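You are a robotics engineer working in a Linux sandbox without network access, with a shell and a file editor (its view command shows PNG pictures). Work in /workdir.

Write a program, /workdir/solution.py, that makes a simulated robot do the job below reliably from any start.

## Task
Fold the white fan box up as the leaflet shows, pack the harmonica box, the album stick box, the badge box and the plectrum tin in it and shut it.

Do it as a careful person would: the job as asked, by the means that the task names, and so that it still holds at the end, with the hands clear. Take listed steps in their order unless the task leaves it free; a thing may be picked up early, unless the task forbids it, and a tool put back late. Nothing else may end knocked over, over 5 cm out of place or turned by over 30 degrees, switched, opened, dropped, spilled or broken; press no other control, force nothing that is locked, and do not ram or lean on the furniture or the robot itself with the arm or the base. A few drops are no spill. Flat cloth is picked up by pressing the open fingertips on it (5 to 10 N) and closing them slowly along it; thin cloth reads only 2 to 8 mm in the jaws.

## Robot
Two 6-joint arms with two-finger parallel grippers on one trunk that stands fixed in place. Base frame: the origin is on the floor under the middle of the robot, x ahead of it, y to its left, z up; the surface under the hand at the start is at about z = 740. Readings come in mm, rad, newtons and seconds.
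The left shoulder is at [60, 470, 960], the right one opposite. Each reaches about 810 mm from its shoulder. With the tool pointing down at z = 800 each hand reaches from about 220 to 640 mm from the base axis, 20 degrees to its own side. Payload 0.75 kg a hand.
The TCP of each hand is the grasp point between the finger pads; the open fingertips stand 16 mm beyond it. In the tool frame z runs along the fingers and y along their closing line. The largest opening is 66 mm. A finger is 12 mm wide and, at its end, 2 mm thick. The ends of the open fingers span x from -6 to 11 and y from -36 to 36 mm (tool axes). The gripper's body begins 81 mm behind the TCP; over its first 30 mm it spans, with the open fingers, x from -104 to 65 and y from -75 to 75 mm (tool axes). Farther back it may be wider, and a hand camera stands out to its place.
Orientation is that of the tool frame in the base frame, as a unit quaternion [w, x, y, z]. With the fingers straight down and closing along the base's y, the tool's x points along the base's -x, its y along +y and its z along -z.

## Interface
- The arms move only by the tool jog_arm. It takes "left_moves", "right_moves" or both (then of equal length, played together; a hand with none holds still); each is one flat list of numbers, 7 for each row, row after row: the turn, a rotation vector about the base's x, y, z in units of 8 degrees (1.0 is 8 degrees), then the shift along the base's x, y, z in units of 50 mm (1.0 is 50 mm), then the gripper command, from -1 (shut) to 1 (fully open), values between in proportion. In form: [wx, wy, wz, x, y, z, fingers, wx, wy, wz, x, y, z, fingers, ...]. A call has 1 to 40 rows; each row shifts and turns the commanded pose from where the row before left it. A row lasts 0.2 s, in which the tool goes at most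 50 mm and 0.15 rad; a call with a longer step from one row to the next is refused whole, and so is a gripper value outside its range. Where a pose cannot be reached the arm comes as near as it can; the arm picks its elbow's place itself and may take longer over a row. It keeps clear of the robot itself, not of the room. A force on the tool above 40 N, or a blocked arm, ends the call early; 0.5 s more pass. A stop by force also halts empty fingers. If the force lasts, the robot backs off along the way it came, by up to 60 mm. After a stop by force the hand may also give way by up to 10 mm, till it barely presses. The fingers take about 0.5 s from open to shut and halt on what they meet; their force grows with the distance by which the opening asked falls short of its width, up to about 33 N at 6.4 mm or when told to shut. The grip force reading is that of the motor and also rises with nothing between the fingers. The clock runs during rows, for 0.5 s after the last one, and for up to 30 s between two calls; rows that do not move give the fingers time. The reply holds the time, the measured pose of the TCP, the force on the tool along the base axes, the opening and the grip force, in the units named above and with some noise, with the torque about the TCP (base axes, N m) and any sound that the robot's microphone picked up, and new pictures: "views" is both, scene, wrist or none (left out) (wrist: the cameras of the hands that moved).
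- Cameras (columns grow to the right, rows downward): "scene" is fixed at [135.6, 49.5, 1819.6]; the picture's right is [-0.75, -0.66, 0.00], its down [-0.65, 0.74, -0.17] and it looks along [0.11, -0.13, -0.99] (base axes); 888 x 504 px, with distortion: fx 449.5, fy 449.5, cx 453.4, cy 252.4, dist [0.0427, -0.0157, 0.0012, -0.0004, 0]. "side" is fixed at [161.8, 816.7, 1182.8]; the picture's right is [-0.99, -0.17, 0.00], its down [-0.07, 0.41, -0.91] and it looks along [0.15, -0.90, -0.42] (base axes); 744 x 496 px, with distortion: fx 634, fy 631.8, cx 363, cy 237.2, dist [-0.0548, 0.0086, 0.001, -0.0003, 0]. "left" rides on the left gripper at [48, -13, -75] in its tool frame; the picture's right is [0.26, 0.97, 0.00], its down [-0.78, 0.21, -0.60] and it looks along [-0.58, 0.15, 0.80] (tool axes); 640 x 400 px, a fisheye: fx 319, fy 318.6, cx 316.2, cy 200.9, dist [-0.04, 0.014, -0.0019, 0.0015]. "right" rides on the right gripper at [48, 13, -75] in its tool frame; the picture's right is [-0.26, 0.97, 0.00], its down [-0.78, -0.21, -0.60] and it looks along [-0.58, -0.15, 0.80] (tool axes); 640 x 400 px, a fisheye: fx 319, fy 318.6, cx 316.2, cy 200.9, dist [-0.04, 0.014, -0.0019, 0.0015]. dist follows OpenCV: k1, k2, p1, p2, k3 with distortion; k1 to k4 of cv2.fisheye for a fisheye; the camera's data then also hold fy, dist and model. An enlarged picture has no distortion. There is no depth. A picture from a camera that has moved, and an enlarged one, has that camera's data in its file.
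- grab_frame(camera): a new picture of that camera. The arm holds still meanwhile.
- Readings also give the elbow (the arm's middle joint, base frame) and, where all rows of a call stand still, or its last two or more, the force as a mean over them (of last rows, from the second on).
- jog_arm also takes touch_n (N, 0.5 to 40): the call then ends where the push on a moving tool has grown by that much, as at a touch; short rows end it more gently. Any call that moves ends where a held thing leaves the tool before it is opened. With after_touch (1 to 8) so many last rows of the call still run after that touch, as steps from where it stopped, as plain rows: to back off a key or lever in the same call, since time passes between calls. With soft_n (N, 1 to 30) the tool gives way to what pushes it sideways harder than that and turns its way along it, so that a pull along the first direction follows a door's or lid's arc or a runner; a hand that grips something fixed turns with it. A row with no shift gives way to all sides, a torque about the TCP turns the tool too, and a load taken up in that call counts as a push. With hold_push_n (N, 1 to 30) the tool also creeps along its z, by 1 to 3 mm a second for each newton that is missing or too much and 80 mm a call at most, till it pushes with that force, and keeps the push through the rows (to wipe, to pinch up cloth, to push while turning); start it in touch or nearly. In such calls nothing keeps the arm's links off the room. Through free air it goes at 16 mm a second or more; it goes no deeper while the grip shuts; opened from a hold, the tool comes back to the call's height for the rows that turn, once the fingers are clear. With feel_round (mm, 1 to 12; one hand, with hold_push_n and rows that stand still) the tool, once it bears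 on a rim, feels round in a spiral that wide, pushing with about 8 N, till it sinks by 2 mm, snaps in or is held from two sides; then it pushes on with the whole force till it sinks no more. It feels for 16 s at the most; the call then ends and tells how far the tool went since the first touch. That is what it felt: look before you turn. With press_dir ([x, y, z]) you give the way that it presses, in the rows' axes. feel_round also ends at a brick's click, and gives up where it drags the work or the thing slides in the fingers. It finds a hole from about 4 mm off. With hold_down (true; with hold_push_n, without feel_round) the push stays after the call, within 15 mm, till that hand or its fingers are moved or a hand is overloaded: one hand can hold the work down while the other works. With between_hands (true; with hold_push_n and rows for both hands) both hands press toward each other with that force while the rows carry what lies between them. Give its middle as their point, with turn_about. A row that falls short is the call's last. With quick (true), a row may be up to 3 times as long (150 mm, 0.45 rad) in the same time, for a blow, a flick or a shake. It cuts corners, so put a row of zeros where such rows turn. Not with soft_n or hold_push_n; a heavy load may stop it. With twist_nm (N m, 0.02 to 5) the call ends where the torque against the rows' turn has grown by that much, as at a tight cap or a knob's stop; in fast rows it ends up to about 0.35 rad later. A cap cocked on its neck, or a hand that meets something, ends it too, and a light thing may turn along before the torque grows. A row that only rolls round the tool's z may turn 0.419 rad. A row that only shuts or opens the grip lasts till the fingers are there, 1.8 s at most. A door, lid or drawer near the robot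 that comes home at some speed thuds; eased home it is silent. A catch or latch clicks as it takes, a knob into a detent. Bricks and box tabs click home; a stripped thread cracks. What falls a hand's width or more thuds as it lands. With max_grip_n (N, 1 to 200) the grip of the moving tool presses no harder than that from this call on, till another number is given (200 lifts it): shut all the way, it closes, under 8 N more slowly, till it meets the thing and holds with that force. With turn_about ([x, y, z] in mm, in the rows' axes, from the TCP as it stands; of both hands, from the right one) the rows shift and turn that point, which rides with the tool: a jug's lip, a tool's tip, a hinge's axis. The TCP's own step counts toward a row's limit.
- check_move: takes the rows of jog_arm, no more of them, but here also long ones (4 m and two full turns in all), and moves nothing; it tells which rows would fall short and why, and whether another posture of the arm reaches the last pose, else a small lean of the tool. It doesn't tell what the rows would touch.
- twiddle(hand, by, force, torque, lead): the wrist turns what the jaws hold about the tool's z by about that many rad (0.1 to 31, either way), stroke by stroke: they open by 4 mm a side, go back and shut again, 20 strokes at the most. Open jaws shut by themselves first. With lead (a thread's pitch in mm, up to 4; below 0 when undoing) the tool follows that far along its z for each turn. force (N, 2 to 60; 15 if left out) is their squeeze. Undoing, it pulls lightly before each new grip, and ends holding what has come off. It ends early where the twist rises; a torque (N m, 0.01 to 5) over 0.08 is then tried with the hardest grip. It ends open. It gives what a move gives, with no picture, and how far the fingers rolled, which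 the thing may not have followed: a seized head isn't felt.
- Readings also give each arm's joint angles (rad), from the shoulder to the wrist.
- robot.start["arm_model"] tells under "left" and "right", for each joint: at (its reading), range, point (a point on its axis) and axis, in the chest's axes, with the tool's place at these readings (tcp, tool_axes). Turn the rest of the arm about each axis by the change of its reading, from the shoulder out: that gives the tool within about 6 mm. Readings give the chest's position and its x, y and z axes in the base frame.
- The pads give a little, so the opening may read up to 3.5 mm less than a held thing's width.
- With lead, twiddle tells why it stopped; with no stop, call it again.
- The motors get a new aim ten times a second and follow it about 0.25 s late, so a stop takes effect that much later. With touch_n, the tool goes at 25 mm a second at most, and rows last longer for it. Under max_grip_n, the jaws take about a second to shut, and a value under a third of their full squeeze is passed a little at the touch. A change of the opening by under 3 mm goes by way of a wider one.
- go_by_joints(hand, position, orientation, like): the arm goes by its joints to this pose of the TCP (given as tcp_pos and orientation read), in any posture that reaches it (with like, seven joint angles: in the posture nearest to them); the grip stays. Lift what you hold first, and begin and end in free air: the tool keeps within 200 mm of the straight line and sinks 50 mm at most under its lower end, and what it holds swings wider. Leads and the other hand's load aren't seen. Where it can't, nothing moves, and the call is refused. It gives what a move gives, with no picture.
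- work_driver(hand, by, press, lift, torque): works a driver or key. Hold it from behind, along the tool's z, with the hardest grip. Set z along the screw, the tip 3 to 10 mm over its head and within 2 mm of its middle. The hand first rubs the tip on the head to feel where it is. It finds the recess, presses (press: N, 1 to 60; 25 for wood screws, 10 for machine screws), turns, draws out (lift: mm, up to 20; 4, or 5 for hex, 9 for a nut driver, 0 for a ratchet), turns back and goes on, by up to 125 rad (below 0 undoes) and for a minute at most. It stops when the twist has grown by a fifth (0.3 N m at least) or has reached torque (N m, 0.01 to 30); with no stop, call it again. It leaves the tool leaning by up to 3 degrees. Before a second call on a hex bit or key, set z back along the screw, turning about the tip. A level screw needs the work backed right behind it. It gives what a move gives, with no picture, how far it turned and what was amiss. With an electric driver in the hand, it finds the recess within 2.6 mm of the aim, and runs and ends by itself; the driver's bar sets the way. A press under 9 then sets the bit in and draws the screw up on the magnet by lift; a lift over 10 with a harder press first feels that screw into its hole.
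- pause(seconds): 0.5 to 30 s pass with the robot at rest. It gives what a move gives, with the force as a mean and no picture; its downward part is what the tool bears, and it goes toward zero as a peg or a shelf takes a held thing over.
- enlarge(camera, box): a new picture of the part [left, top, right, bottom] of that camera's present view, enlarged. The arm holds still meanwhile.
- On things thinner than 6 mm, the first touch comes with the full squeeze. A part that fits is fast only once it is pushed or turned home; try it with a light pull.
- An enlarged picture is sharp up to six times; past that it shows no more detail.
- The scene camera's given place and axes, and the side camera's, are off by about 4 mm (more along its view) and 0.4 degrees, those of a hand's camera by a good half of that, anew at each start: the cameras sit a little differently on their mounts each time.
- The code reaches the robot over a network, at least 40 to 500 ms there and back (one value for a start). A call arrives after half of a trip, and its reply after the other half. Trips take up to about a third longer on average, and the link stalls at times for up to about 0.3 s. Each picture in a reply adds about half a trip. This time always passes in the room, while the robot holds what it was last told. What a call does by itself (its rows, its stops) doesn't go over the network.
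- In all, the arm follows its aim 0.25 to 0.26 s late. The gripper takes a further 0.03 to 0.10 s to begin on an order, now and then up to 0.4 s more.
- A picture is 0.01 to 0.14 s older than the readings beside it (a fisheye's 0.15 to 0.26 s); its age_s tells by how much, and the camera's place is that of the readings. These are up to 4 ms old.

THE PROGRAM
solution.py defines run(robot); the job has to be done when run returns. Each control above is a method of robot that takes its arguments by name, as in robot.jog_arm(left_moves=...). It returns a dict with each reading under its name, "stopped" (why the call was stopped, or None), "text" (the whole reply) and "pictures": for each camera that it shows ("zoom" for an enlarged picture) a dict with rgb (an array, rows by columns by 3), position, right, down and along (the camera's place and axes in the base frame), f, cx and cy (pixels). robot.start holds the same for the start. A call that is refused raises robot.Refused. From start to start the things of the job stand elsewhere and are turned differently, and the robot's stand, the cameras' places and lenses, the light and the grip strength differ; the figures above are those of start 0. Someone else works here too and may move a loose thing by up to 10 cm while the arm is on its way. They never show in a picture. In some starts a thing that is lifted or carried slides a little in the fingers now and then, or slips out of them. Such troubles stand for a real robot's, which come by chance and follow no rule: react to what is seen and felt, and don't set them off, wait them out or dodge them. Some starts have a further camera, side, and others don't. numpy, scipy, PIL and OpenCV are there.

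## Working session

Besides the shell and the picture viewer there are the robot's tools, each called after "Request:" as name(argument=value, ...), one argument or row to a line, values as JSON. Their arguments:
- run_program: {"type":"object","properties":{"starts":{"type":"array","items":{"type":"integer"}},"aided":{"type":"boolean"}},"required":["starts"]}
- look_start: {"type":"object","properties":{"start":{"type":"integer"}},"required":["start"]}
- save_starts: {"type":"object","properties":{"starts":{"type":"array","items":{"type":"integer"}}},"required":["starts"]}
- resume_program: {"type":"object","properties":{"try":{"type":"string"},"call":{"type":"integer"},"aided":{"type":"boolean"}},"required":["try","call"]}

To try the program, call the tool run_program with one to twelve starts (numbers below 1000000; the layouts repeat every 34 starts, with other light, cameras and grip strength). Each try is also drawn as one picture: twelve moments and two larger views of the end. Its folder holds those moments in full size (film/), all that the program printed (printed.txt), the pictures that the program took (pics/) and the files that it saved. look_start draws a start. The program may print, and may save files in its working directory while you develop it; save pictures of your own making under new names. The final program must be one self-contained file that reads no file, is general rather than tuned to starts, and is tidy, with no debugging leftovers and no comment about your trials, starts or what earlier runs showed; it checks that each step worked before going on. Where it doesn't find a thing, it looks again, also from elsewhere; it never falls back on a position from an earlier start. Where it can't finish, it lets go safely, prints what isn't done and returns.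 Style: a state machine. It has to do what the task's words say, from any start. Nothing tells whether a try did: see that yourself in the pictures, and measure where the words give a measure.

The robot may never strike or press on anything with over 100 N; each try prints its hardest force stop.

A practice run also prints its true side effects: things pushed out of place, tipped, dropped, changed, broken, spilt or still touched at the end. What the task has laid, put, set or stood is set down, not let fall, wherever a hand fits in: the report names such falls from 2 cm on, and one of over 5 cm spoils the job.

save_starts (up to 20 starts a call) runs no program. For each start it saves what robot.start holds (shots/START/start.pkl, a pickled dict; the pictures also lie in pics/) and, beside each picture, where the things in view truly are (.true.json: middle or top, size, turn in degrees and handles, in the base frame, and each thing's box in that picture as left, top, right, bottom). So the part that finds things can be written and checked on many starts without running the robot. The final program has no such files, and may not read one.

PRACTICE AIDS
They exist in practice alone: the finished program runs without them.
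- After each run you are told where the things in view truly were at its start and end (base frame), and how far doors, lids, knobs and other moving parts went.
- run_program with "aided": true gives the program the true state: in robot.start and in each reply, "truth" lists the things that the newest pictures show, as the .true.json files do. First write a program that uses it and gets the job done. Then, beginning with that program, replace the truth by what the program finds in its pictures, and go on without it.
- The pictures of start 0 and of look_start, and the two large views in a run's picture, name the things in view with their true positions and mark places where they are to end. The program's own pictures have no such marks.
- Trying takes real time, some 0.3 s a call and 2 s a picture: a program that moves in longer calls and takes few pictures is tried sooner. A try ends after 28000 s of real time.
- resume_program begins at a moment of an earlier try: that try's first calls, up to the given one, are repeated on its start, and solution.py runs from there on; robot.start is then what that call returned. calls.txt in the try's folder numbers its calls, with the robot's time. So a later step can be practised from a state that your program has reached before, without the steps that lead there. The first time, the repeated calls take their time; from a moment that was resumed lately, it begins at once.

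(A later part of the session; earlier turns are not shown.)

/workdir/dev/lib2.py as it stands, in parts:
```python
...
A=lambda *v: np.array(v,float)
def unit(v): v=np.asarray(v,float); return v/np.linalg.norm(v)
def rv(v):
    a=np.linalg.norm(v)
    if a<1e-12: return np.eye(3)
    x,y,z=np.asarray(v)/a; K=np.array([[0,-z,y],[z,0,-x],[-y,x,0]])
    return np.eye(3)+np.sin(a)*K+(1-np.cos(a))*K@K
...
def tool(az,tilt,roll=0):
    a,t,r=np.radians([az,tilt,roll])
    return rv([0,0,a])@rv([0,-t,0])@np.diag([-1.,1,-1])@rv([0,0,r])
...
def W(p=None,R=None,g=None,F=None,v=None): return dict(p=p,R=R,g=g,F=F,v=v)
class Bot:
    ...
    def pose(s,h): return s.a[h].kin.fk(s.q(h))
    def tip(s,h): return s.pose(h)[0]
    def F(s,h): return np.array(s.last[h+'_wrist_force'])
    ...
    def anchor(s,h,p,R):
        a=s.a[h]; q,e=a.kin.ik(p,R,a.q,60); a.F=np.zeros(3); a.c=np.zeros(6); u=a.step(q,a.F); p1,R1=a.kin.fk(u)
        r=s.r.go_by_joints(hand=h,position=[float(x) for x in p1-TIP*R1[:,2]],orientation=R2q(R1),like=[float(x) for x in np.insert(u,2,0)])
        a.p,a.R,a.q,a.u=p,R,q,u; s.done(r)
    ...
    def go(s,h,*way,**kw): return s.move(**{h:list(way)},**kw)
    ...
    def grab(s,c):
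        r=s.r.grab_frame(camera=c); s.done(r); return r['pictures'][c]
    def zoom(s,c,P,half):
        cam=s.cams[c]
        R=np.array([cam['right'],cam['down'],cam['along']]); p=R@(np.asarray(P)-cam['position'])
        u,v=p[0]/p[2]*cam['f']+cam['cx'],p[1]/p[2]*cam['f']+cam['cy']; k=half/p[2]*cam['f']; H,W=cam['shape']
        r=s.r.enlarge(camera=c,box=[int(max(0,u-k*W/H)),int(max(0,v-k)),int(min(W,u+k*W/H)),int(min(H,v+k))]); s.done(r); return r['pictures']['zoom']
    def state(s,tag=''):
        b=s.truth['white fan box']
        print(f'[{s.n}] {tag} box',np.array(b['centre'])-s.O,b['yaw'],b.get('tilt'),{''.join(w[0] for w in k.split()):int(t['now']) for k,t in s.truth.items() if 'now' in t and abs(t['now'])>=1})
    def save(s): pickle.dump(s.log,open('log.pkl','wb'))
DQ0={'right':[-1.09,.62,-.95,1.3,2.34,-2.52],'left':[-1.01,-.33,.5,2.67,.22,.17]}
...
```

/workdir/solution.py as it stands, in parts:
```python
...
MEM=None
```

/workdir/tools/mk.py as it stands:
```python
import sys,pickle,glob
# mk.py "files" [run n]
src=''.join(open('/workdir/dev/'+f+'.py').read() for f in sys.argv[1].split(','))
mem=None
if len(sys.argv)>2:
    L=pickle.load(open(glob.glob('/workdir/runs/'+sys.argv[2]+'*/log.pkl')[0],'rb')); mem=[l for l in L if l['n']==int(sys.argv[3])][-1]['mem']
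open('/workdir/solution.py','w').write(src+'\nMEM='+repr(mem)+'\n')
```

```bash
cd /workdir
cat > dev/f1.py <<'E'
X,Y,Z=np.eye(3); NO=np.zeros(3)
def cs(a): a=np.radians(a); return np.cos(a),np.sin(a)
class Job:
    def __init__(s,b):
        s.b=b; s.see()
    def see(s,tag=None,cam='scene'):
        if tag: s.b.grab(cam); s.b.state(tag)
        t=s.b.truth['white fan box']; s.c=A(*t['centre'][:2],749); s.R=rv(Z*np.radians(t['yaw']))
    def P(s,*p): return s.c+s.R@A(*p)
    def w(s,p,R,o,by=None,F=NO,v=None):
        p=np.asarray(p,float)
        if by is not None: p=p+R[:,1]*np.sign(R[:,1]@by)*o/2
        return W(s.c+s.R@p,s.R@R,o/33-1,s.R@F,v)
    def loc(s,h,by=None):
        p,R=s.b.pose(h)
        if by is not None: p=p-R[:,1]*np.sign(R[:,1]@s.R@by)*s.b.last[h+'_gripper_width']/2
        return s.R.T@(p-s.c)
    def show(s,h,tag,by=None): print(f'[{s.b.n}]',tag,h[0],s.loc(h,by),'err',s.b.tip(h)-s.b.a[h].p,'F',s.b.F(h),'w',s.b.last[h+'_gripper_width'],'t',s.b.last['time_s'])
    def up(s,h,z=100):
        p=s.b.a[h].p; return W(A(p[0],p[1],max(p[2],749+z)),F=NO)
    def hold(s,h,p,R,N=20,z=90):
        p=np.asarray(p,float)
        s.b.go(h,s.up(h,z),s.w(p+Z*z,R,0),s.w(p+Z*14,R,0,v=25),learn=.7)
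        s.b.go(h,s.w(p+Z*6,R,0,v=5),s.w(p+Z*6,R,0,F=-N*Z)); s.show(h,'hold')
    def lift(s,h,edge,d,R,L,top=30,z=90,N=6):
        """edge point, pushing direction d, panel length L; ends with the edge at angle top"""
        b=s.b; e=np.asarray(edge,float); R=rv(np.cross(d,Z)*np.radians(4))@R; z0=5*abs(R[2,0]); e=e+Z*z0
        b.go(h,s.up(h,z),s.w(e-d*10+Z*z,R,66,d),s.w(e-d*10+Z*8,R,66,d,v=25),learn=.7)
        b.go(h,s.w(e-d*9,R,66,d,v=5),s.w(e-d*9,R,66,d,-5*Z),s.w(e+d,R,66,d,-5*Z,4),s.w(e+d,R,66,d,d*N-5*Z)); s.show(h,'edge',d); p0=s.loc(h,d)
        way=[s.w(p0,R,66,d,d*N)]
        for a in np.arange(5,top+1,5):
            c,n=cs(a); way.append(s.w(p0+L*(d*(1-c)+Z*n)+d,R,66,d,N*(d*c-Z*n*.5),5))
        b.go(h,*way); s.show(h,'lifted',d); return R,p0
    def over(s,h,hinge,d,R,L,end=180,r=38):
        b=s.b; H=np.asarray(hinge,float); way=[]; z0=5*abs(R[2,0])
        for a in np.arange(45,end+1,15):
            c,n=cs(a)
            p=H-d*(L*c+1.5*n)+Z*min(L*n-4,r) if a<90 else H-d*(r*c+1.5*n)+Z*(1.5+r*n-4.5*c*(a>90)*(a-90)/90+z0)
            way.append(s.w(p,R,66,d,v=14))
        if end>=180: way.append(s.w(p,R,66,d,-3*Z))
        b.go(h,*way); s.show(h,'over',d)
    def side(s,sx):
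        d=-sx*X; R,p0=s.lift('right',(sx*139.4,-40,0),d,tool(90,20),51)
        s.over('right',(sx*89,-40,0),d,R,51); s.see('pressed')
        s.b.go('right',s.w((sx*55,-40,25),R,66,d),s.w((sx*80,-40,50),R,66,d),s.w((sx*85,-40,80),R,66,d),v=20); s.see('free')
    def ear(s,h,sx,sy,R,end=125):
        z=28; off=-R[:,2]*20/abs(R[2,2]); off[2]=0; C=A(sx*89,sy*68.5,z)-off
        def at(a,r=42): c,n=cs(a); return C+A(-sx*r*n,sy*r*c,0)
        s.b.go(h,s.up(h,75),s.w(at(-38)+Z*50,R,0),s.w(at(-38),R,0,v=25))
        s.b.go(h,*[s.w(at(a),R,0) for a in np.linspace(-20,end,9)],v=16); s.show(h,'ear'); s.see('ear pushed')
        s.b.go(h,s.w(at(end-25),R,0),s.w(at(end-50),R,0),s.w(at(end-55)+Z*45,R,0),v=20); s.see('ear free')
E
cat > dev/e10.py <<'E'
def run(robot):
    b=Bot(robot,DQ0); b.O=A(*b.truth['white fan box']['centre'][:2],749); j=Job(b)
    b.anchor('left',A(380,60,900),tool(-40,0)); b.anchor('right',A(400,-330,950),tool(30,0))
    j.hold('left',(0,35,0),tool(-70,35))
    j.side(-1); j.side(1); b.grab('side')
    j.ear('right',1,-1,tool(90,20)); j.ear('right',-1,-1,tool(90,20)); b.grab('side')
    b.go('left',j.up('left',90),j.w((0,130,100),tool(-70,35),0))
    j.hold('right',(0,-25,0),tool(80,25))
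    j.ear('left',1,1,tool(-70,35)); j.ear('left',-1,1,tool(-70,35)); b.grab('side')
    b.save()
E
python3 tools/mk.py lib2,f1,e10
```

```text
(no output)
```

Request:
run_program(
  starts=[0],
  aided=true,
)

```text
start 0: the program ran to its end; ended at 69 s after 44 calls; force stops 0; side effects: fan box is still touched; picture: runs/016_start0/film.png
truly, at the start (base frame, mm): white fan box middle [412.0, -129.0, 750.0], turned 0.0 degrees; harmonica box middle [359.0, 318.0, 760.0], turned 108.0 degrees; white fan box inside top [412.0, -127.0, 752.0], turned 0.0 degrees; album stick box middle [311.0, -363.0, 758.0], turned -176.0 degrees; badge box middle [394.0, -443.0, 758.0], turned -158.0 degrees; plectrum tin middle [282.0, 212.0, 758.0], turned -55.0 degrees; white fan box left lid wing middle [308.0, 64.0, 750.0], turned to 0.0 degrees (shut 90.0, open 0.0); white fan box lid middle [412.0, 61.0, 750.0], turned to 0.0 degrees (shut 90.0, open 0.0); white fan box left back ear middle [298.0, -32.0, 750.0], turned to 0.0 degrees (shut 90.0, open 0.0); white fan box back wall middle [412.0, -31.0, 750.0], turned to -0.0 degrees (shut 90.0, open 0.0); packing project board middle [397.0, -70.0, 744.0], turned -90.0 degrees; white fan box lid flap middle [412.0, 148.0, 750.0], turned to 0.0 degrees (shut 90.0, open 0.0); white fan box left side middle [297.0, -129.0, 750.0], turned to 0.0 degrees (shut 90.0, open 0.0); white fan box right lid wing middle [516.0, 64.0, 750.0], turned to 0.0 degrees (shut 90.0, open 0.0); white fan box right back ear middle [526.0, -32.0, 750.0], turned to 0.0 degrees (shut 90.0, open 0.0); white fan box right side middle [527.0, -129.0, 750.0], turned to 0.0 degrees (shut 90.0, open 0.0)
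truly, at the end (base frame, mm): white fan box middle [410.0, -125.0, 750.0], turned 0.0 degrees; harmonica box middle [359.0, 318.0, 760.0], turned 108.0 degrees; white fan box inside top [410.0, -124.0, 752.0], turned 0.0 degrees; album stick box middle [311.0, -363.0, 758.0], turned -176.0 degrees; badge box middle [394.0, -443.0, 758.0], turned -158.0 degrees; plectrum tin middle [282.0, 212.0, 758.0], turned -55.0 degrees; white fan box front wall middle [411.0, -223.0, 750.0], turned to 0.0 degrees (shut 90.0, open 0.0); packing project board middle [397.0, -70.0, 744.0], turned -90.0 degrees; white fan box wall top middle [411.0, -251.0, 751.0], turned to -0.0 degrees (shut 90.0, open 0.0); white fan box back wall middle [410.0, -28.0, 750.0], turned to 0.0 degrees (shut 90.0, open 0.0); white fan box left back ear middle [295.0, -29.0, 751.0], turned to 0.1 degrees (shut 90.0, open 0.0); white fan box right side middle [525.0, -125.0, 751.0], turned to 0.3 degrees (shut 90.0, open 0.0); white fan box left side middle [296.0, -126.0, 751.0], turned to 0.2 degrees (shut 90.0, open 0.0); white fan box inner wall middle [411.0, -280.0, 751.0], turned to -0.0 degrees (shut 90.0, open 0.0); white fan box right front ear middle [525.0, -222.0, 751.0], turned to 0.0 degrees (shut 90.0, open 0.0); white fan box left front ear middle [296.0, -223.0, 751.0], turned to 0.0 degrees (shut 90.0, open 0.0)
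truly, parts that move: white fan box left lid wing turns from 90 (shut) to 0 (open) degrees: 0 at the start, 0 to 0 on the way, 0 at the end; white fan box lid turns from 90 (shut) to 0 (open) degrees: 0 at the start, -0.1 to 0 on the way, -0 at the end; white fan box left back ear turns from 90 (shut) to 0 (open) degrees: 0 at the start, 0 to 0.1 on the way, 0.1 at the end; white fan box back wall turns from 90 (shut) to 0 (open) degrees: -0 at the start, -0 to 0.1 on the way, 0 at the end; white fan box lid flap turns from 90 (shut) to 0 (open) degrees: 0 at the start, 0 to 0 on the way, 0 at the end; white fan box left side turns from 90 (shut) to 0 (open) degrees: 0 at the start, 0 to 0.2 on the way, 0.2 at the end; white fan box right lid wing turns from 90 (shut) to 0 (open) degrees: 0 at the start, 0 to 0 on the way, -0 at the end; white fan box right back ear turns from 90 (shut) to 0 (open) degrees: 0 at the start, 0 to 0.1 on the way, 0.1 at the end
[4] hold l [ 0.1 34.3  8.2] err [ 0.1 -0.7  2.2] F [ 1.9 -2.9 23.4] w 0.0 t 7.8
[6] edge r [-139.9  -37.6    3.4] err [-1.6  2.7  1.6] F [-8.5 -2.5  0.5] w 65.9 t 13.6
[7] lifted r [-122.2  -37.6   30.2] err [ 9.9 -0.7  1.7] F [-0.6 -0.2 -2. ] w 65.9 t 15.7
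[8] over r [-53.5 -43.9   5.9] err [-2.6 -3.2 -1.8] F [-5.3 -6.   6.8] w 65.9 t 18.6
[9] pressed box [1. 0. 1.] 0.0 0 {}
[11] free box [1. 0. 1.] 0.0 0 {}
[13] edge r [147.6 -45.7   1.4] err [ 9.2 -5.4 -1. ] F [14.6  1.9  2.2] w 66.0 t 25.9
[14] lifted r [127.5 -38.5  18.6] err [-12.1   6.3  -7.4] F [ 4.2  1.4 -2.6] w 65.9 t 28.0
[15] over r [ 51.5 -42.9   5.5] err [ 0.5 -2.9 -2.3] F [ 0.7 -2.8  5.6] w 65.9 t 31.1
[16] pressed box [1. 0. 1.] 0.0 0 {}
[18] free box [1. 0. 1.] 0.0 0 {}
[21] ear r [ 54.7 -35.   28.1] err [0.1 2.1 0.1] F [-1.9 -2.   1. ] w 0.0 t 38.4
[22] ear pushed box [1. 0. 1.] 0.0 0 {}
[24] ear free box [1. 0. 1.] 0.0 0 {}
[26] ear r [-53.5 -34.9  28. ] err [1.1 2.2 0. ] F [-1.8 -2.2  1.1] w 0.0 t 45.7
[27] ear pushed box [1. 0. 1.] 0.0 0 {}
[29] ear free box [1. 0. 1.] 0.0 0 {}
[33] hold r [ -2.  -24.    5.5] err [-2.   1.  -0.5] F [ 0.1 -0.7 21.2] w 0.0 t 54.1
[35] ear l [58.1 32.9 27.4] err [-1.3  1.7 -0.6] F [-3.7  5.7  1. ] w 0.0 t 58.7
[36] ear pushed box [-1.  4.  1.] 0.0 0 {}
[38] ear free box [-2.  4.  1.] 0.0 0 {}
[40] ear l [-50.6  31.4  27.5] err [-0.8  0.2 -0.5] F [-1.8  3.6  0.8] w 0.0 t 66.5
[41] ear pushed box [-2.  4.  1.] 0.0 0 {}
[43] ear free box [-2.  4.  1.] 0.0 0 {}
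```

```bash
cd /workdir; cat runs/016_start0/printed.txt
```

```text
[4] hold l [ 0.1 34.3  8.2] err [ 0.1 -0.7  2.2] F [ 1.9 -2.9 23.4] w 0.0 t 7.8
[6] edge r [-139.9  -37.6    3.4] err [-1.6  2.7  1.6] F [-8.5 -2.5  0.5] w 65.9 t 13.6
[7] lifted r [-122.2  -37.6   30.2] err [ 9.9 -0.7  1.7] F [-0.6 -0.2 -2. ] w 65.9 t 15.7
[8] over r [-53.5 -43.9   5.9] err [-2.6 -3.2 -1.8] F [-5.3 -6.   6.8] w 65.9 t 18.6
[9] pressed box [1. 0. 1.] 0.0 0 {}
[11] free box [1. 0. 1.] 0.0 0 {}
[13] edge r [147.6 -45.7   1.4] err [ 9.2 -5.4 -1. ] F [14.6  1.9  2.2] w 66.0 t 25.9
[14] lifted r [127.5 -38.5  18.6] err [-12.1   6.3  -7.4] F [ 4.2  1.4 -2.6] w 65.9 t 28.0
[15] over r [ 51.5 -42.9   5.5] err [ 0.5 -2.9 -2.3] F [ 0.7 -2.8  5.6] w 65.9 t 31.1
[16] pressed box [1. 0. 1.] 0.0 0 {}
[18] free box [1. 0. 1.] 0.0 0 {}
[21] ear r [ 54.7 -35.   28.1] err [0.1 2.1 0.1] F [-1.9 -2.   1. ] w 0.0 t 38.4
[22] ear pushed box [1. 0. 1.] 0.0 0 {}
[24] ear free box [1. 0. 1.] 0.0 0 {}
[26] ear r [-53.5 -34.9  28. ] err [1.1 2.2 0. ] F [-1.8 -2.2  1.1] w 0.0 t 45.7
[27] ear pushed box [1. 0. 1.] 0.0 0 {}
[29] ear free box [1. 0. 1.] 0.0 0 {}
[33] hold r [ -2.  -24.    5.5] err [-2.   1.  -0.5] F [ 0.1 -0.7 21.2] w 0.0 t 54.1
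[35] ear l [58.1 32.9 27.4] err [-1.3  1.7 -0.6] F [-3.7  5.7  1. ] w 0.0 t 58.7
[36] ear pushed box [-1.  4.  1.] 0.0 0 {}
[38] ear free box [-2.  4.  1.] 0.0 0 {}
[40] ear l [-50.6  31.4  27.5] err [-0.8  0.2 -0.5] F [-1.8  3.6  0.8] w 0.0 t 66.5
[41] ear pushed box [-2.  4.  1.] 0.0 0 {}
[43] ear free box [-2.  4.  1.] 0.0 0 {}
```

```bash
cd /workdir; cat > dev/e11.py <<'E'
def run(robot):
    b=Bot(robot,DQ0); b.O=A(*b.truth['white fan box']['centre'][:2],749); j=Job(b)
    b.anchor('left',A(380,60,900),tool(-40,0)); b.anchor('right',A(400,-330,950),tool(30,0))
    Rl=tool(-70,35); j.hold('left',(0,35,0),Rl,12)
    b.go('left',j.w((0,35,6),Rl,0,F=A(-5,0,-12)),j.w((-15,35,6),Rl,0,F=A(-5,0,-12),v=6),j.w((-15,35,6),Rl,0,F=A(0,0,-22))); j.show('left','slid'); j.see('slid')
    h='right'
    for sx,yt,Fz,N in((-1,20,10,14),(-1,20,6,8),(-1,0,10,14),(-1,35,10,14),(1,20,10,14),(1,20,6,8),(1,0,10,14),(1,35,10,14)):
        d=-sx*X; R=rv(np.cross(d,Z)*np.radians(4))@tool(90,yt); e=A(sx*139.4,-40,5*abs(R[2,0]))
        print('---',sx,yt,Fz,N)
        b.go(h,j.up(h,30),j.w(e-d*8+Z*30,R,66,d),j.w(e-d*8+Z*7,R,66,d,v=25),learn=.7)
        b.go(h,j.w(e-d*8,R,66,d,v=5),j.w(e-d*8,R,66,d,-Fz*Z)); j.show(h,'down',d)
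        b.go(h,j.w(e-d*8,R,66,d,-Fz*Z+d*Fz*.5),j.w(e+d,R,66,d,-Fz*Z+d*Fz*.5,4)); j.show(h,'slid',d)
        b.go(h,j.w(e+d,R,66,d,-Fz*Z+d*N)); j.show(h,'push',d); p0=j.loc(h,d)
        b.go(h,j.w(p0,R,66,d,d*6),j.w(p0+Z*9+d,R,66,d,d*6,3),views='scene'); j.show(h,'up',d); j.see(); b.state('RESULT')
        b.go(h,j.w(p0+Z*9,R,66,d),j.w(p0+Z*12-d*8,R,66,d))
    b.save()
E
python3 tools/mk.py lib2,f1,e11
```

```text
(no output)
```

Request:
run_program(
  starts=[0],
  aided=true,
)

```text
start 0: the program ran to its end; ended at 83 s after 54 calls; force stops 0; side effects: fan box is still touched; picture: runs/017_start0/film.png
truly, at the start (base frame, mm): white fan box middle [412.0, -129.0, 750.0], turned 0.0 degrees; harmonica box middle [359.0, 318.0, 760.0], turned 108.0 degrees; white fan box inside top [412.0, -127.0, 752.0], turned 0.0 degrees; album stick box middle [311.0, -363.0, 758.0], turned -176.0 degrees; badge box middle [394.0, -443.0, 758.0], turned -158.0 degrees; plectrum tin middle [282.0, 212.0, 758.0], turned -55.0 degrees; white fan box left lid wing middle [308.0, 64.0, 750.0], turned to 0.0 degrees (shut 90.0, open 0.0); white fan box lid middle [412.0, 61.0, 750.0], turned to 0.0 degrees (shut 90.0, open 0.0); white fan box left back ear middle [298.0, -32.0, 750.0], turned to 0.0 degrees (shut 90.0, open 0.0); white fan box back wall middle [412.0, -31.0, 750.0], turned to -0.0 degrees (shut 90.0, open 0.0); packing project board middle [397.0, -70.0, 744.0], turned -90.0 degrees; white fan box lid flap middle [412.0, 148.0, 750.0], turned to 0.0 degrees (shut 90.0, open 0.0); white fan box left side middle [297.0, -129.0, 750.0], turned to 0.0 degrees (shut 90.0, open 0.0); white fan box right lid wing middle [516.0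, 64.0, 750.0], turned to 0.0 degrees (shut 90.0, open 0.0); white fan box right back ear middle [526.0, -32.0, 750.0], turned to 0.0 degrees (shut 90.0, open 0.0); white fan box right side middle [527.0, -129.0, 750.0], turned to 0.0 degrees (shut 90.0, open 0.0)
truly, at the end (base frame, mm): white fan box middle [404.0, -125.0, 750.0], turned 1.0 degrees; harmonica box middle [359.0, 318.0, 760.0], turned 108.0 degrees; white fan box inside top [404.0, -124.0, 752.0], turned 1.0 degrees; album stick box middle [311.0, -363.0, 758.0], turned -176.0 degrees; badge box middle [394.0, -443.0, 758.0], turned -158.0 degrees; plectrum tin middle [282.0, 212.0, 758.0], turned -55.0 degrees; packing project board middle [397.0, -70.0, 744.0], turned -90.0 degrees; white fan box right side middle [518.0, -123.0, 751.0], turned to 1.0 degrees (shut 90.0, open 0.0); white fan box back wall middle [402.0, -28.0, 751.0], turned to 0.3 degrees (shut 90.0, open 0.0); white fan box right front ear middle [520.0, -221.0, 751.0], turned to 0.1 degrees (shut 90.0, open 0.0); white fan box left side middle [289.0, -127.0, 751.0], turned to 1.4 degrees (shut 90.0, open 0.0); white fan box left back ear middle [288.0, -31.0, 751.0], turned to 0.2 degrees (shut 90.0, open 0.0); white fan box front wall middle [406.0, -223.0, 751.0], turned to 0.1 degrees (shut 90.0, open 0.0); white fan box right back ear middle [516.0, -27.0, 751.0], turned to 0.3 degrees (shut 90.0, open 0.0); white fan box wall top middle [406.0, -252.0, 751.0], turned to -0.0 degrees (shut 90.0, open 0.0); white fan box lid middle [400.0, 64.0, 751.0], turned to -0.3 degrees (shut 90.0, open 0.0)
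truly, parts that move: white fan box left lid wing turns from 90 (shut) to 0 (open) degrees: 0 at the start, 0 to 0 on the way, 0 at the end; white fan box lid turns from 90 (shut) to 0 (open) degrees: 0 at the start, -0.3 to 0 on the way, -0.3 at the end; white fan box left back ear turns from 90 (shut) to 0 (open) degrees: 0 at the start, 0 to 0.2 on the way, 0.2 at the end; white fan box back wall turns from 90 (shut) to 0 (open) degrees: -0 at the start, -0 to 0.3 on the way, 0.3 at the end; white fan box lid flap turns from 90 (shut) to 0 (open) degrees: 0 at the start, 0 to 0 on the way, 0 at the end; white fan box left side turns from 90 (shut) to 0 (open) degrees: 0 at the start, 0 to 8.4 on the way, 1.4 at the end; white fan box right lid wing turns from 90 (shut) to 0 (open) degrees: 0 at the start, 0 to 0 on the way, 0 at the end; white fan box right back ear turns from 90 (shut) to 0 (open) degrees: 0 at the start, 0 to 0.3 on the way, 0.3 at the end
SULT box [-6.  4.  1.] 2.0 0 {'ls': 8}
--- -1 0 10 14
[20] down r [-152.2  -41.7   -0.5] err [-4.7 -1.9 -1. ] F [-1.4 -2.3 15.1] w 66.0 t 31.5
[21] slid r [-141.2  -40.7   -0.3] err [-2.8 -0.7 -0.5] F [-8.1 -5.1 13.2] w 66.0 t 33.1
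[22] push r [-139.2  -41.2   -0.4] err [-0.7 -1.  -0.6] F [-14.5  -4.2   5.8] w 66.0 t 34.1
[23] up r [-138.4  -41.5    5.9] err [-0.2 -0.1 -2.9] F [-5.8 -1.2 -3.4] w 66.0 t 36.0
[23] RESULT box [-4.  5.  1.] 2.0 0 {'ls': 7}
--- -1 35 10 14
[26] down r [-143.9  -37.6    5.1] err [3.2 1.9 2.4] F [ 2.8  3.9 13. ] w 65.6 t 41.1
[27] slid r [-139.8  -38.3    4.9] err [-1.4  1.4  1.7] F [-7.3 -3.4 15.7] w 66.0 t 42.5
[28] push r [-138.   -38.8    5.1] err [0.4 0.8 1.9] F [-14.9  -1.4   9.5] w 66.1 t 43.6
[29] up r [-129.2  -42.9   15.1] err [ 8.  -4.8  1. ] F [ 0.5  0.4 -1.4] w 66.0 t 45.6
[29] RESULT box [-3.  6.  1.] 3.0 0 {'ls': 1}
--- 1 20 10 14
[32] down r [146.7 -40.4   1.7] err [-0.5 -0.6  0.1] F [-2.9 -1.8 12.9] w 65.6 t 50.8
[33] slid r [138.7 -40.5   1.9] err [ 0.2 -0.6  0.1] F [8.6 1.1 5.8] w 66.2 t 52.4
[34] push r [138.4 -40.1   1.5] err [-0.1 -0.4 -0.3] F [12.9 -0.1 12.9] w 66.2 t 53.5
[35] up r [137.1 -41.    8.1] err [-0.3 -0.9 -2.4] F [ 9.7  3.  -3.6] w 66.2 t 55.4
[35] RESULT box [-3.  5.  1.] 3.0 0 {'ls': 1, 'rs': 6}
--- 1 20 6 8
[38] down r [147.6 -39.4   1.8] err [ 0.3  0.6 -0. ] F [ 0.2 -1.  11. ] w 65.7 t 59.2
[39] slid r [139.  -40.4   1.9] err [ 0.6 -0.5  0.1] F [3.8 0.  4.2] w 65.9 t 60.7
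[40] push r [137.2 -39.6   2. ] err [-1.2  0.1  0.2] F [ 9.   0.6 11. ] w 65.9 t 61.6
[41] up r [136.  -40.9   7.7] err [-0.1 -1.2 -3.1] F [10.5  2.6 -2.5] w 65.9 t 63.3
[41] RESULT box [-4.  5.  1.] 3.0 0 {'ls': 1, 'rs': 6}
--- 1 0 10 14
[44] down r [145.7 -40.4  -1.6] err [-1.3 -0.7 -1.5] F [-2.6 -1.5 10.9] w 65.3 t 68.0
[45] slid r [136.8 -39.6  -1.3] err [-1.6  0.6 -1.1] F [7.1 2.1 5.2] w 66.1 t 69.4
[46] push r [136.3 -39.2  -1.6] err [-2.2  0.9 -1.3] F [11.1  0.1 10.9] w 66.1 t 70.5
[47] up r [134.1 -41.4   3.6] err [-1.1 -2.  -3.5] F [ 8.   0.8 -3.1] w 66.1 t 72.5
[47] RESULT box [-6.  4.  1.] 2.0 0 {'ls': 1, 'rs': 5}
--- 1 35 10 14
[50] down r [149.6 -38.9   4. ] err [2.1 1.1 0.8] F [ 3.9  1.4 13.1] w 66.1 t 77.5
[51] slid r [138.3 -39.6   4.5] err [-0.2  0.3  1.5] F [8.4 2.4 6.4] w 66.1 t 79.0
[52] push r [137.8 -39.4   4.2] err [-0.7  0.4  1.2] F [14.9 -0.5 13.4] w 66.1 t 80.0
[53] up r [135.9 -41.7   8.8] err [-0.8 -2.1 -4. ] F [ 9.6  1.4 -3.2] w 66.1 t 81.9
[53] RESULT box [-8.  4.  1.] 1.0 0 {'ls': 1, 'rs': 5}
```

```bash
cd /workdir; head -42 runs/017_start0/printed.txt
```

```text
[4] hold l [ 0.  34.8  8.3] err [ 0.  -0.2  2.3] F [ 0.2  1.  15.9] w 0.0 t 7.4
[5] slid l [-11.2  37.    8. ] err [3.8 2.  2. ] F [ 2.7 -5.9 21.6] w 0.0 t 9.3
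[6] slid box [-10.   1.   1.] 0.0 0 {}
--- -1 20 10 14
[8] down r [-149.   -40.2    2.7] err [-1.7 -0.1  0.9] F [ 1.7 -1.8 15.6] w 65.7 t 14.3
[9] slid r [-140.7  -39.7    2.8] err [-2.2  0.1  0.7] F [-8.5 -5.1 15.4] w 66.1 t 15.9
[10] push r [-136.5  -40.4    2.9] err [ 2.  -0.8  1.1] F [-12.9  -2.3   5.6] w 66.1 t 17.2
[11] up r [-135.2  -40.9    9.5] err [ 0.3 -0.5 -2.7] F [-6.2 -1.2 -3.2] w 66.1 t 19.0
[11] RESULT box [-6.  3.  1.] 1.0 0 {'ls': 7}
--- -1 20 6 8
[14] down r [-146.4  -39.1    2.9] err [0.8 0.8 1.3] F [ 1.2 -2.5 11.2] w 65.6 t 22.8
[15] slid r [-140.8  -38.1    2.9] err [-2.4  2.   1. ] F [-5.4 -3.7  8. ] w 66.0 t 24.3
[16] push r [-140.3  -37.9    3.2] err [-1.9  2.1  1.3] F [-8.8 -1.9  0.1] w 66.0 t 25.2
[17] up r [-139.5  -38.2    9.9] err [-0.2 -0.3 -2.4] F [-6.7 -1.  -3.7] w 66.0 t 27.0
[17] RESULT box [-6.  4.  1.] 2.0 0 {'ls': 8}
--- -1 0 10 14
[20] down r [-152.2  -41.7   -0.5] err [-4.7 -1.9 -1. ] F [-1.4 -2.3 15.1] w 66.0 t 31.5
[21] slid r [-141.2  -40.7   -0.3] err [-2.8 -0.7 -0.5] F [-8.1 -5.1 13.2] w 66.0 t 33.1
[22] push r [-139.2  -41.2   -0.4] err [-0.7 -1.  -0.6] F [-14.5  -4.2   5.8] w 66.0 t 34.1
[23] up r [-138.4  -41.5    5.9] err [-0.2 -0.1 -2.9] F [-5.8 -1.2 -3.4] w 66.0 t 36.0
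[23] RESULT box [-4.  5.  1.] 2.0 0 {'ls': 7}
--- -1 35 10 14
[26] down r [-143.9  -37.6    5.1] err [3.2 1.9 2.4] F [ 2.8  3.9 13. ] w 65.6 t 41.1
[27] slid r [-139.8  -38.3    4.9] err [-1.4  1.4  1.7] F [-7.3 -3.4 15.7] w 66.0 t 42.5
[28] push r [-138.   -38.8    5.1] err [0.4 0.8 1.9] F [-14.9  -1.4   9.5] w 66.1 t 43.6
[29] up r [-129.2  -42.9   15.1] err [ 8.  -4.8  1. ] F [ 0.5  0.4 -1.4] w 66.0 t 45.6
[29] RESULT box [-3.  6.  1.] 3.0 0 {'ls': 1}
--- 1 20 10 14
[32] down r [146.7 -40.4   1.7] err [-0.5 -0.6  0.1] F [-2.9 -1.8 12.9] w 65.6 t 50.8
[33] slid r [138.7 -40.5   1.9] err [ 0.2 -0.6  0.1] F [8.6 1.1 5.8] w 66.2 t 52.4
[34] push r [138.4 -40.1   1.5] err [-0.1 -0.4 -0.3] F [12.9 -0.1 12.9] w 66.2 t 53.5
[35] up r [137.1 -41.    8.1] err [-0.3 -0.9 -2.4] F [ 9.7  3.  -3.6] w 66.2 t 55.4
[35] RESULT box [-3.  5.  1.] 3.0 0 {'ls': 1, 'rs': 6}
--- 1 20 6 8
[38] down r [147.6 -39.4   1.8] err [ 0.3  0.6 -0. ] F [ 0.2 -1.  11. ] w 65.7 t 59.2
[39] slid r [139.  -40.4   1.9] err [ 0.6 -0.5  0.1] F [3.8 0.  4.2] w 65.9 t 60.7
[40] push r [137.2 -39.6   2. ] err [-1.2  0.1  0.2] F [ 9.   0.6 11. ] w 65.9 t 61.6
[41] up r [136.  -40.9   7.7] err [-0.1 -1.2 -3.1] F [10.5  2.6 -2.5] w 65.9 t 63.3
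[41] RESULT box [-4.  5.  1.] 3.0 0 {'ls': 1, 'rs': 6}
--- 1 0 10 14
[44] down r [145.7 -40.4  -1.6] err [-1.3 -0.7 -1.5] F [-2.6 -1.5 10.9] w 65.3 t 68.0
[45] slid r [136.8 -39.6  -1.3] err [-1.6  0.6 -1.1] F [7.1 2.1 5.2] w 66.1 t 69.4
```

```bash
cd /workdir
python3 - <<'E'
import re
s=open('/workdir/dev/f1.py').read()
a=s.index("        b.go(h,s.up(h,z),s.w(e-d*10+Z*z"); c=s.index("        way=[s.w(p0,R,66,d,d*N)]")
s=s[:a]+"""        b.go(h,s.up(h,z),s.w(e-d*8+Z*z,R,66,d),s.w(e-d*8+Z*7,R,66,d,v=25),learn=.7)
        b.go(h,s.w(e-d*8,R,66,d,v=5),s.w(e-d*8,R,66,d,-8*Z),s.w(e-d*8,R,66,d,4*d-8*Z),s.w(e+d,R,66,d,4*d-8*Z,4),s.w(e+d,R,66,d,d*11-8*Z)); s.show(h,'edge',d); p0=s.loc(h,d)
"""+s[c:]
s=s.replace("tool(90,20),51)","tool(90,14),51)")
s=s.replace("    def lift(","""    def slide(s,h,p,R,d):
        p=np.asarray(p,float)+Z*6; d=np.asarray(d,float); F=5*unit(d)-12*Z
        s.b.go(h,s.w(p,R,0,F=F),s.w(p+d+3*unit(d),R,0,F=F,v=8),s.w(p+d,R,0,F=-22*Z)); s.see('slid')
    def lift(""")
open('/workdir/dev/f1.py','w').write(s)
s=open('/workdir/dev/e10.py').read()
s=s.replace("    j.side(-1); j.side(1)","    j.slide('left',(0,35,0),tool(-70,35),(-14,0,0))\n    j.side(1); j.side(-1)")
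open('/workdir/dev/e10.py','w').write(s)
E
python3 tools/mk.py lib2,f1,e10
```

```text
(no output)
```

Request:
run_program(
  starts=[0],
  aided=true,
)

```text
start 0: the program ran to its end; ended at 73 s after 46 calls; force stops 0; side effects: fan box is still touched; picture: runs/018_start0/film.png
truly, at the start (base frame, mm): white fan box middle [412.0, -129.0, 750.0], turned 0.0 degrees; harmonica box middle [359.0, 318.0, 760.0], turned 108.0 degrees; white fan box inside top [412.0, -127.0, 752.0], turned 0.0 degrees; album stick box middle [311.0, -363.0, 758.0], turned -176.0 degrees; badge box middle [394.0, -443.0, 758.0], turned -158.0 degrees; plectrum tin middle [282.0, 212.0, 758.0], turned -55.0 degrees; white fan box left lid wing middle [308.0, 64.0, 750.0], turned to 0.0 degrees (shut 90.0, open 0.0); white fan box lid middle [412.0, 61.0, 750.0], turned to 0.0 degrees (shut 90.0, open 0.0); white fan box left back ear middle [298.0, -32.0, 750.0], turned to 0.0 degrees (shut 90.0, open 0.0); white fan box back wall middle [412.0, -31.0, 750.0], turned to -0.0 degrees (shut 90.0, open 0.0); packing project board middle [397.0, -70.0, 744.0], turned -90.0 degrees; white fan box lid flap middle [412.0, 148.0, 750.0], turned to 0.0 degrees (shut 90.0, open 0.0); white fan box left side middle [297.0, -129.0, 750.0], turned to 0.0 degrees (shut 90.0, open 0.0); white fan box right lid wing middle [516.0, 64.0, 750.0], turned to 0.0 degrees (shut 90.0, open 0.0); white fan box right back ear middle [526.0, -32.0, 750.0], turned to 0.0 degrees (shut 90.0, open 0.0); white fan box right side middle [527.0, -129.0, 750.0], turned to 0.0 degrees (shut 90.0, open 0.0)
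truly, at the end (base frame, mm): white fan box middle [401.0, -123.0, 750.0], turned 1.0 degrees; harmonica box middle [359.0, 318.0, 760.0], turned 108.0 degrees; white fan box inside top [401.0, -122.0, 752.0], turned 1.0 degrees; album stick box middle [311.0, -363.0, 758.0], turned -176.0 degrees; badge box middle [394.0, -443.0, 758.0], turned -158.0 degrees; plectrum tin middle [282.0, 212.0, 758.0], turned -55.0 degrees; white fan box front wall middle [402.0, -221.0, 751.0], turned to 0.1 degrees (shut 90.0, open 0.0); packing project board middle [397.0, -70.0, 744.0], turned -90.0 degrees; white fan box wall top middle [402.0, -249.0, 751.0], turned to 0.0 degrees (shut 90.0, open 0.0); white fan box back wall middle [400.0, -26.0, 750.0], turned to 0.0 degrees (shut 90.0, open 0.0); white fan box left back ear middle [285.0, -28.0, 751.0], turned to 0.1 degrees (shut 90.0, open 0.0); white fan box right side middle [516.0, -122.0, 751.0], turned to 0.1 degrees (shut 90.0, open 0.0); white fan box inner wall middle [403.0, -278.0, 751.0], turned to 0.0 degrees (shut 90.0, open 0.0); white fan box left side middle [286.0, -125.0, 751.0], turned to 0.2 degrees (shut 90.0, open 0.0); white fan box right front ear middle [516.0, -220.0, 751.0], turned to 0.0 degrees (shut 90.0, open 0.0); white fan box left front ear middle [287.0, -222.0, 751.0], turned to 0.0 degrees (shut 90.0, open 0.0)
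truly, parts that move: white fan box left lid wing turns from 90 (shut) to 0 (open) degrees: 0 at the start, 0 to 0 on the way, 0 at the end; white fan box lid turns from 90 (shut) to 0 (open) degrees: 0 at the start, -0.3 to 0 on the way, -0 at the end; white fan box left back ear turns from 90 (shut) to 0 (open) degrees: 0 at the start, 0 to 0.1 on the way, 0.1 at the end; white fan box back wall turns from 90 (shut) to 0 (open) degrees: -0 at the start, -0 to 0.3 on the way, 0 at the end; white fan box lid flap turns from 90 (shut) to 0 (open) degrees: 0 at the start, 0 to 0 on the way, 0 at the end; white fan box left side turns from 90 (shut) to 0 (open) degrees: 0 at the start, 0 to 0.4 on the way, 0.2 at the end; white fan box right lid wing turns from 90 (shut) to 0 (open) degrees: 0 at the start, 0 to 0 on the way, 0 at the end; white fan box right back ear turns from 90 (shut) to 0 (open) degrees: 0 at the start, 0 to 0.1 on the way, 0.1 at the end
[4] hold l [-0.  34.9  8.3] err [-0.  -0.1  2.3] F [ 2.2 -2.7 22.3] w 0.0 t 7.6
[6] slid box [-11.   1.   1.] 0.0 0 {}
[8] edge r [138.2 -40.5   0.8] err [-0.2 -0.8 -0.5] F [12.3  0.2 11. ] w 65.9 t 16.1
[9] lifted r [118.3 -34.9  18.2] err [-12.    5.   -7.3] F [ 3.8  2.1 -0.9] w 65.9 t 18.4
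[10] over r [ 61.8 -49.8   9.2] err [10.9 -8.4  1.7] F [ 5.1 -2.9  4.9] w 65.9 t 21.3
[11] pressed box [-12.   1.   1.] 0.0 0 {}
[13] free box [-12.   1.   1.] 0.0 0 {}
[15] edge r [-138.6  -42.2    1.9] err [-0.3 -1.9  0.6] F [-13.3  -4.6   2. ] w 65.9 t 28.7
[16] lifted r [-120.2  -41.9   29. ] err [10.5 -0.4  2.2] F [-0.1  1.3 -2. ] w 65.9 t 31.0
[17] over r [-60.1 -37.8   6.7] err [-9.2  4.1 -0.6] F [-12.5  -8.    9.2] w 65.9 t 33.9
[18] pressed box [-9.  3.  1.] 1.0 0 {}
[20] free box [-8.  3.  1.] 1.0 0 {}
[23] ear r [ 55.3 -38.8  28.1] err [ 0.7 -1.7  0.1] F [-2.1 -2.1  0.6] w 0.0 t 41.7
[24] ear pushed box [-8.  3.  1.] 1.0 0 {}
[26] ear free box [-8.  3.  1.] 1.0 0 {}
[28] ear r [-52.8 -36.3  27.9] err [ 1.8  0.9 -0.1] F [-1.6 -2.1  1.1] w 0.0 t 49.0
[29] ear pushed box [-8.  3.  1.] 1.0 0 {}
[31] ear free box [-8.  3.  1.] 1.0 0 {}
[35] hold r [  0.7 -24.3   5.7] err [ 0.7  0.7 -0.3] F [ 5.3  2.4 16.8] w 0.0 t 57.7
[37] ear l [58.6 33.  25.7] err [-0.8  1.7 -2.3] F [-3.3  4.3  0.8] w 0.0 t 62.2
[38] ear pushed box [-11.   6.   1.] 1.0 0 {}
[40] ear free box [-11.   6.   1.] 1.0 0 {}
[42] ear l [-51.7  31.6  26.5] err [-1.9  0.3 -1.5] F [-1.9  3.6  0.1] w 0.0 t 69.9
[43] ear pushed box [-11.   6.   1.] 1.0 0 {}
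[45] ear free box [-11.   6.   1.] 1.0 0 {}
```

```bash
cd /workdir; cat > dev/e12.py <<'E'
def run(robot):
    b=Bot(robot,DQ0,MEM); b.grab('scene'); j=Job(b); h='right'; d=X
    R=rv(np.cross(d,Z)*np.radians(4))@tool(90,14); p0=j.loc(h,d); j.show(h,'edge',d)
    b.go(h,j.w(p0,R,66,d,d*6),views='scene'); j.show(h,'unload',d); b.state()
    for a in(5,10,14,18,22,26,30,35):
        c,n=cs(a); b.go(h,j.w(p0+51*(d*(1-c)+Z*n)+d,R,66,d,6*d,2.5),views='scene'); j.show(h,a,d); print('    ',b.truth['left side']['now'])
    b.save()
E
python3 tools/mk.py lib2,f1,e12 018 15
```

```text
(no output)
```

Request:
resume_program(
  try="018_start0",
  call=15,
  aided=true,
)

```text
start 0: the program ran to its end; ended at 40 s after 10 calls; force stops 0; side effects: fan box is still touched; picture: runs/019_start0/film.png
truly, at the start (base frame, mm): white fan box middle [412.0, -129.0, 750.0], turned 0.0 degrees; harmonica box middle [359.0, 318.0, 760.0], turned 108.0 degrees; white fan box inside top [412.0, -127.0, 752.0], turned 0.0 degrees; album stick box middle [311.0, -363.0, 758.0], turned -176.0 degrees; badge box middle [394.0, -443.0, 758.0], turned -158.0 degrees; plectrum tin middle [282.0, 212.0, 758.0], turned -55.0 degrees; white fan box left lid wing middle [308.0, 64.0, 750.0], turned to 0.0 degrees (shut 90.0, open 0.0); white fan box lid middle [412.0, 61.0, 750.0], turned to 0.0 degrees (shut 90.0, open 0.0); white fan box left back ear middle [298.0, -32.0, 750.0], turned to 0.0 degrees (shut 90.0, open 0.0); white fan box back wall middle [412.0, -31.0, 750.0], turned to -0.0 degrees (shut 90.0, open 0.0); packing project board middle [397.0, -70.0, 744.0], turned -90.0 degrees; white fan box lid flap middle [412.0, 148.0, 750.0],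 turned to 0.0 degrees (shut 90.0, open 0.0); white fan box left side middle [297.0, -129.0, 750.0], turned to 0.0 degrees (shut 90.0, open 0.0); white fan box right lid wing middle [516.0, 64.0, 750.0], turned to 0.0 degrees (shut 90.0, open 0.0); white fan box right back ear middle [526.0, -32.0, 750.0], turned to 0.0 degrees (shut 90.0, open 0.0); white fan box right side middle [527.0, -129.0, 750.0], turned to 0.0 degrees (shut 90.0, open 0.0)
truly, at the end (base frame, mm): white fan box middle [404.0, -127.0, 750.0], turned 1.0 degrees; harmonica box middle [359.0, 318.0, 760.0], turned 108.0 degrees; white fan box inside top [404.0, -125.0, 752.0], turned 1.0 degrees; album stick box middle [311.0, -363.0, 758.0], turned -176.0 degrees; badge box middle [394.0, -443.0, 758.0], turned -158.0 degrees; plectrum tin middle [282.0, 212.0, 758.0], turned -55.0 degrees; packing project board middle [397.0, -70.0, 744.0], turned -90.0 degrees; white fan box back wall middle [402.0, -29.0, 751.0], turned to 0.2 degrees (shut 90.0, open 0.0); white fan box left side middle [289.0, -128.0, 751.0], turned to 0.4 degrees (shut 90.0, open 0.0); white fan box left front ear middle [291.0, -226.0, 751.0], turned to 0.0 degrees (shut 90.0, open 0.0); white fan box front wall middle [405.0, -224.0, 751.0], turned to 0.1 degrees (shut 90.0, open 0.0); white fan box left back ear middle [288.0, -32.0, 751.0], turned to 0.1 degrees (shut 90.0, open 0.0); white fan box wall top middle [405.0, -253.0, 751.0], turned to 0.0 degrees (shut 90.0, open 0.0); white fan box right side middle [518.0, -125.0, 750.0], turned to 0.1 degrees (shut 90.0, open 0.0); white fan box right back ear middle [517.0, -28.0, 751.0], turned to 0.1 degrees (shut 90.0, open 0.0); white fan box lid middle [401.0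, 63.0, 751.0], turned to -0.2 degrees (shut 90.0, open 0.0)
truly, parts that move: white fan box left lid wing turns from 90 (shut) to 0 (open) degrees: 0 at the start, 0 to 0 on the way, 0 at the end; white fan box lid turns from 90 (shut) to 0 (open) degrees: 0 at the start, -0.3 to 0 on the way, -0.2 at the end; white fan box left back ear turns from 90 (shut) to 0 (open) degrees: 0 at the start, 0 to 0.1 on the way, 0.1 at the end; white fan box back wall turns from 90 (shut) to 0 (open) degrees: -0 at the start, -0 to 0.3 on the way, 0.2 at the end; white fan box lid flap turns from 90 (shut) to 0 (open) degrees: 0 at the start, 0 to 0 on the way, 0 at the end; white fan box left side turns from 90 (shut) to 0 (open) degrees: 0 at the start, 0 to 8.1 on the way, 0.4 at the end; white fan box right lid wing turns from 90 (shut) to 0 (open) degrees: 0 at the start, 0 to 0 on the way, 0 at the end; white fan box right back ear turns from 90 (shut) to 0 (open) degrees: 0 at the start, 0 to 0.1 on the way, 0.1 at the end
[16] edge r [-140.8  -43.2    2. ] err [-0.5 -1.9  0.7] F [-11.8  -5.5   1.7] w 65.9 t 28.7
[17] unload r [-139.2  -43.3    1.9] err [ 1.6 -0.2 -0. ] F [-4.   2.7 -1.9] w 65.9 t 30.1
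[17]  box [-9.  2.  1.] 1.0 0 {}
[18] 5 r [-138.7  -43.2    5.2] err [ 0.9 -0.1 -1.3] F [-5.8 -1.  -4.2] w 65.9 t 31.3
     3.6
[19] 10 r [-138.   -43.3    9.2] err [ 1.  -0.3 -1.8] F [-5.4 -1.  -3.7] w 65.9 t 32.5
     8.1
[20] 14 r [-126.2  -42.5   17.2] err [12.  -0.3  3.4] F [-0.3 -0.4 -1.9] w 65.9 t 33.7
     0.4
[21] 18 r [-125.3  -42.4   20.6] err [12.  -0.1  3.4] F [ 0.2  0.  -1.9] w 65.9 t 34.9
     0.4
[22] 22 r [-123.4  -42.3   23.6] err [12.6  0.1  3. ] F [ 0.8  0.4 -2. ] w 65.9 t 36.1
     0.4
[23] 26 r [-121.5  -42.4   27.7] err [13.1  0.   3.9] F [ 0.2 -0.2 -1.8] w 65.9 t 37.3
     0.4
[24] 30 r [-120.4  -42.6   30.5] err [12.5 -0.1  3.5] F [ 0.4 -0.9 -2.1] w 65.9 t 38.5
     0.4
[25] 35 r [-118.3  -43.3   34.2] err [12.2 -0.9  3.5] F [-0.4 -0.5 -2.4] w 65.9 t 39.7
     0.4
```

```bash
cd /workdir; cat > dev/e12.py <<'E'
def run(robot):
    b=Bot(robot,DQ0,MEM); b.grab('scene'); j=Job(b); h='right'; d=X
    R=rv(np.cross(d,Z)*np.radians(4))@tool(90,14); p0=j.loc(h,d); j.show(h,'edge',d)
    b.go('left',W(F=-30*Z)); j.show('left','hold')
    b.go(h,j.w(p0,R,66,d,d*12),views='scene'); j.show(h,'unload',d); b.state()
    for a in(5,9,13,17,22,28,35):
        c,n=cs(a); b.go(h,j.w(p0+51*(d*(1-c)+Z*n)+d,R,66,d,12*(d*c-Z*n)+Z*2,2.5),views='scene'); j.show(h,a,d); print('    ',b.truth['left side']['now'],b.truth['white fan box']['centre'])
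        if a in(9,17): b.zoom('side',j.P(-135,-40,8),14)
    b.save()
E
python3 tools/mk.py lib2,f1,e12 018 15
```

```text
(no output)
```

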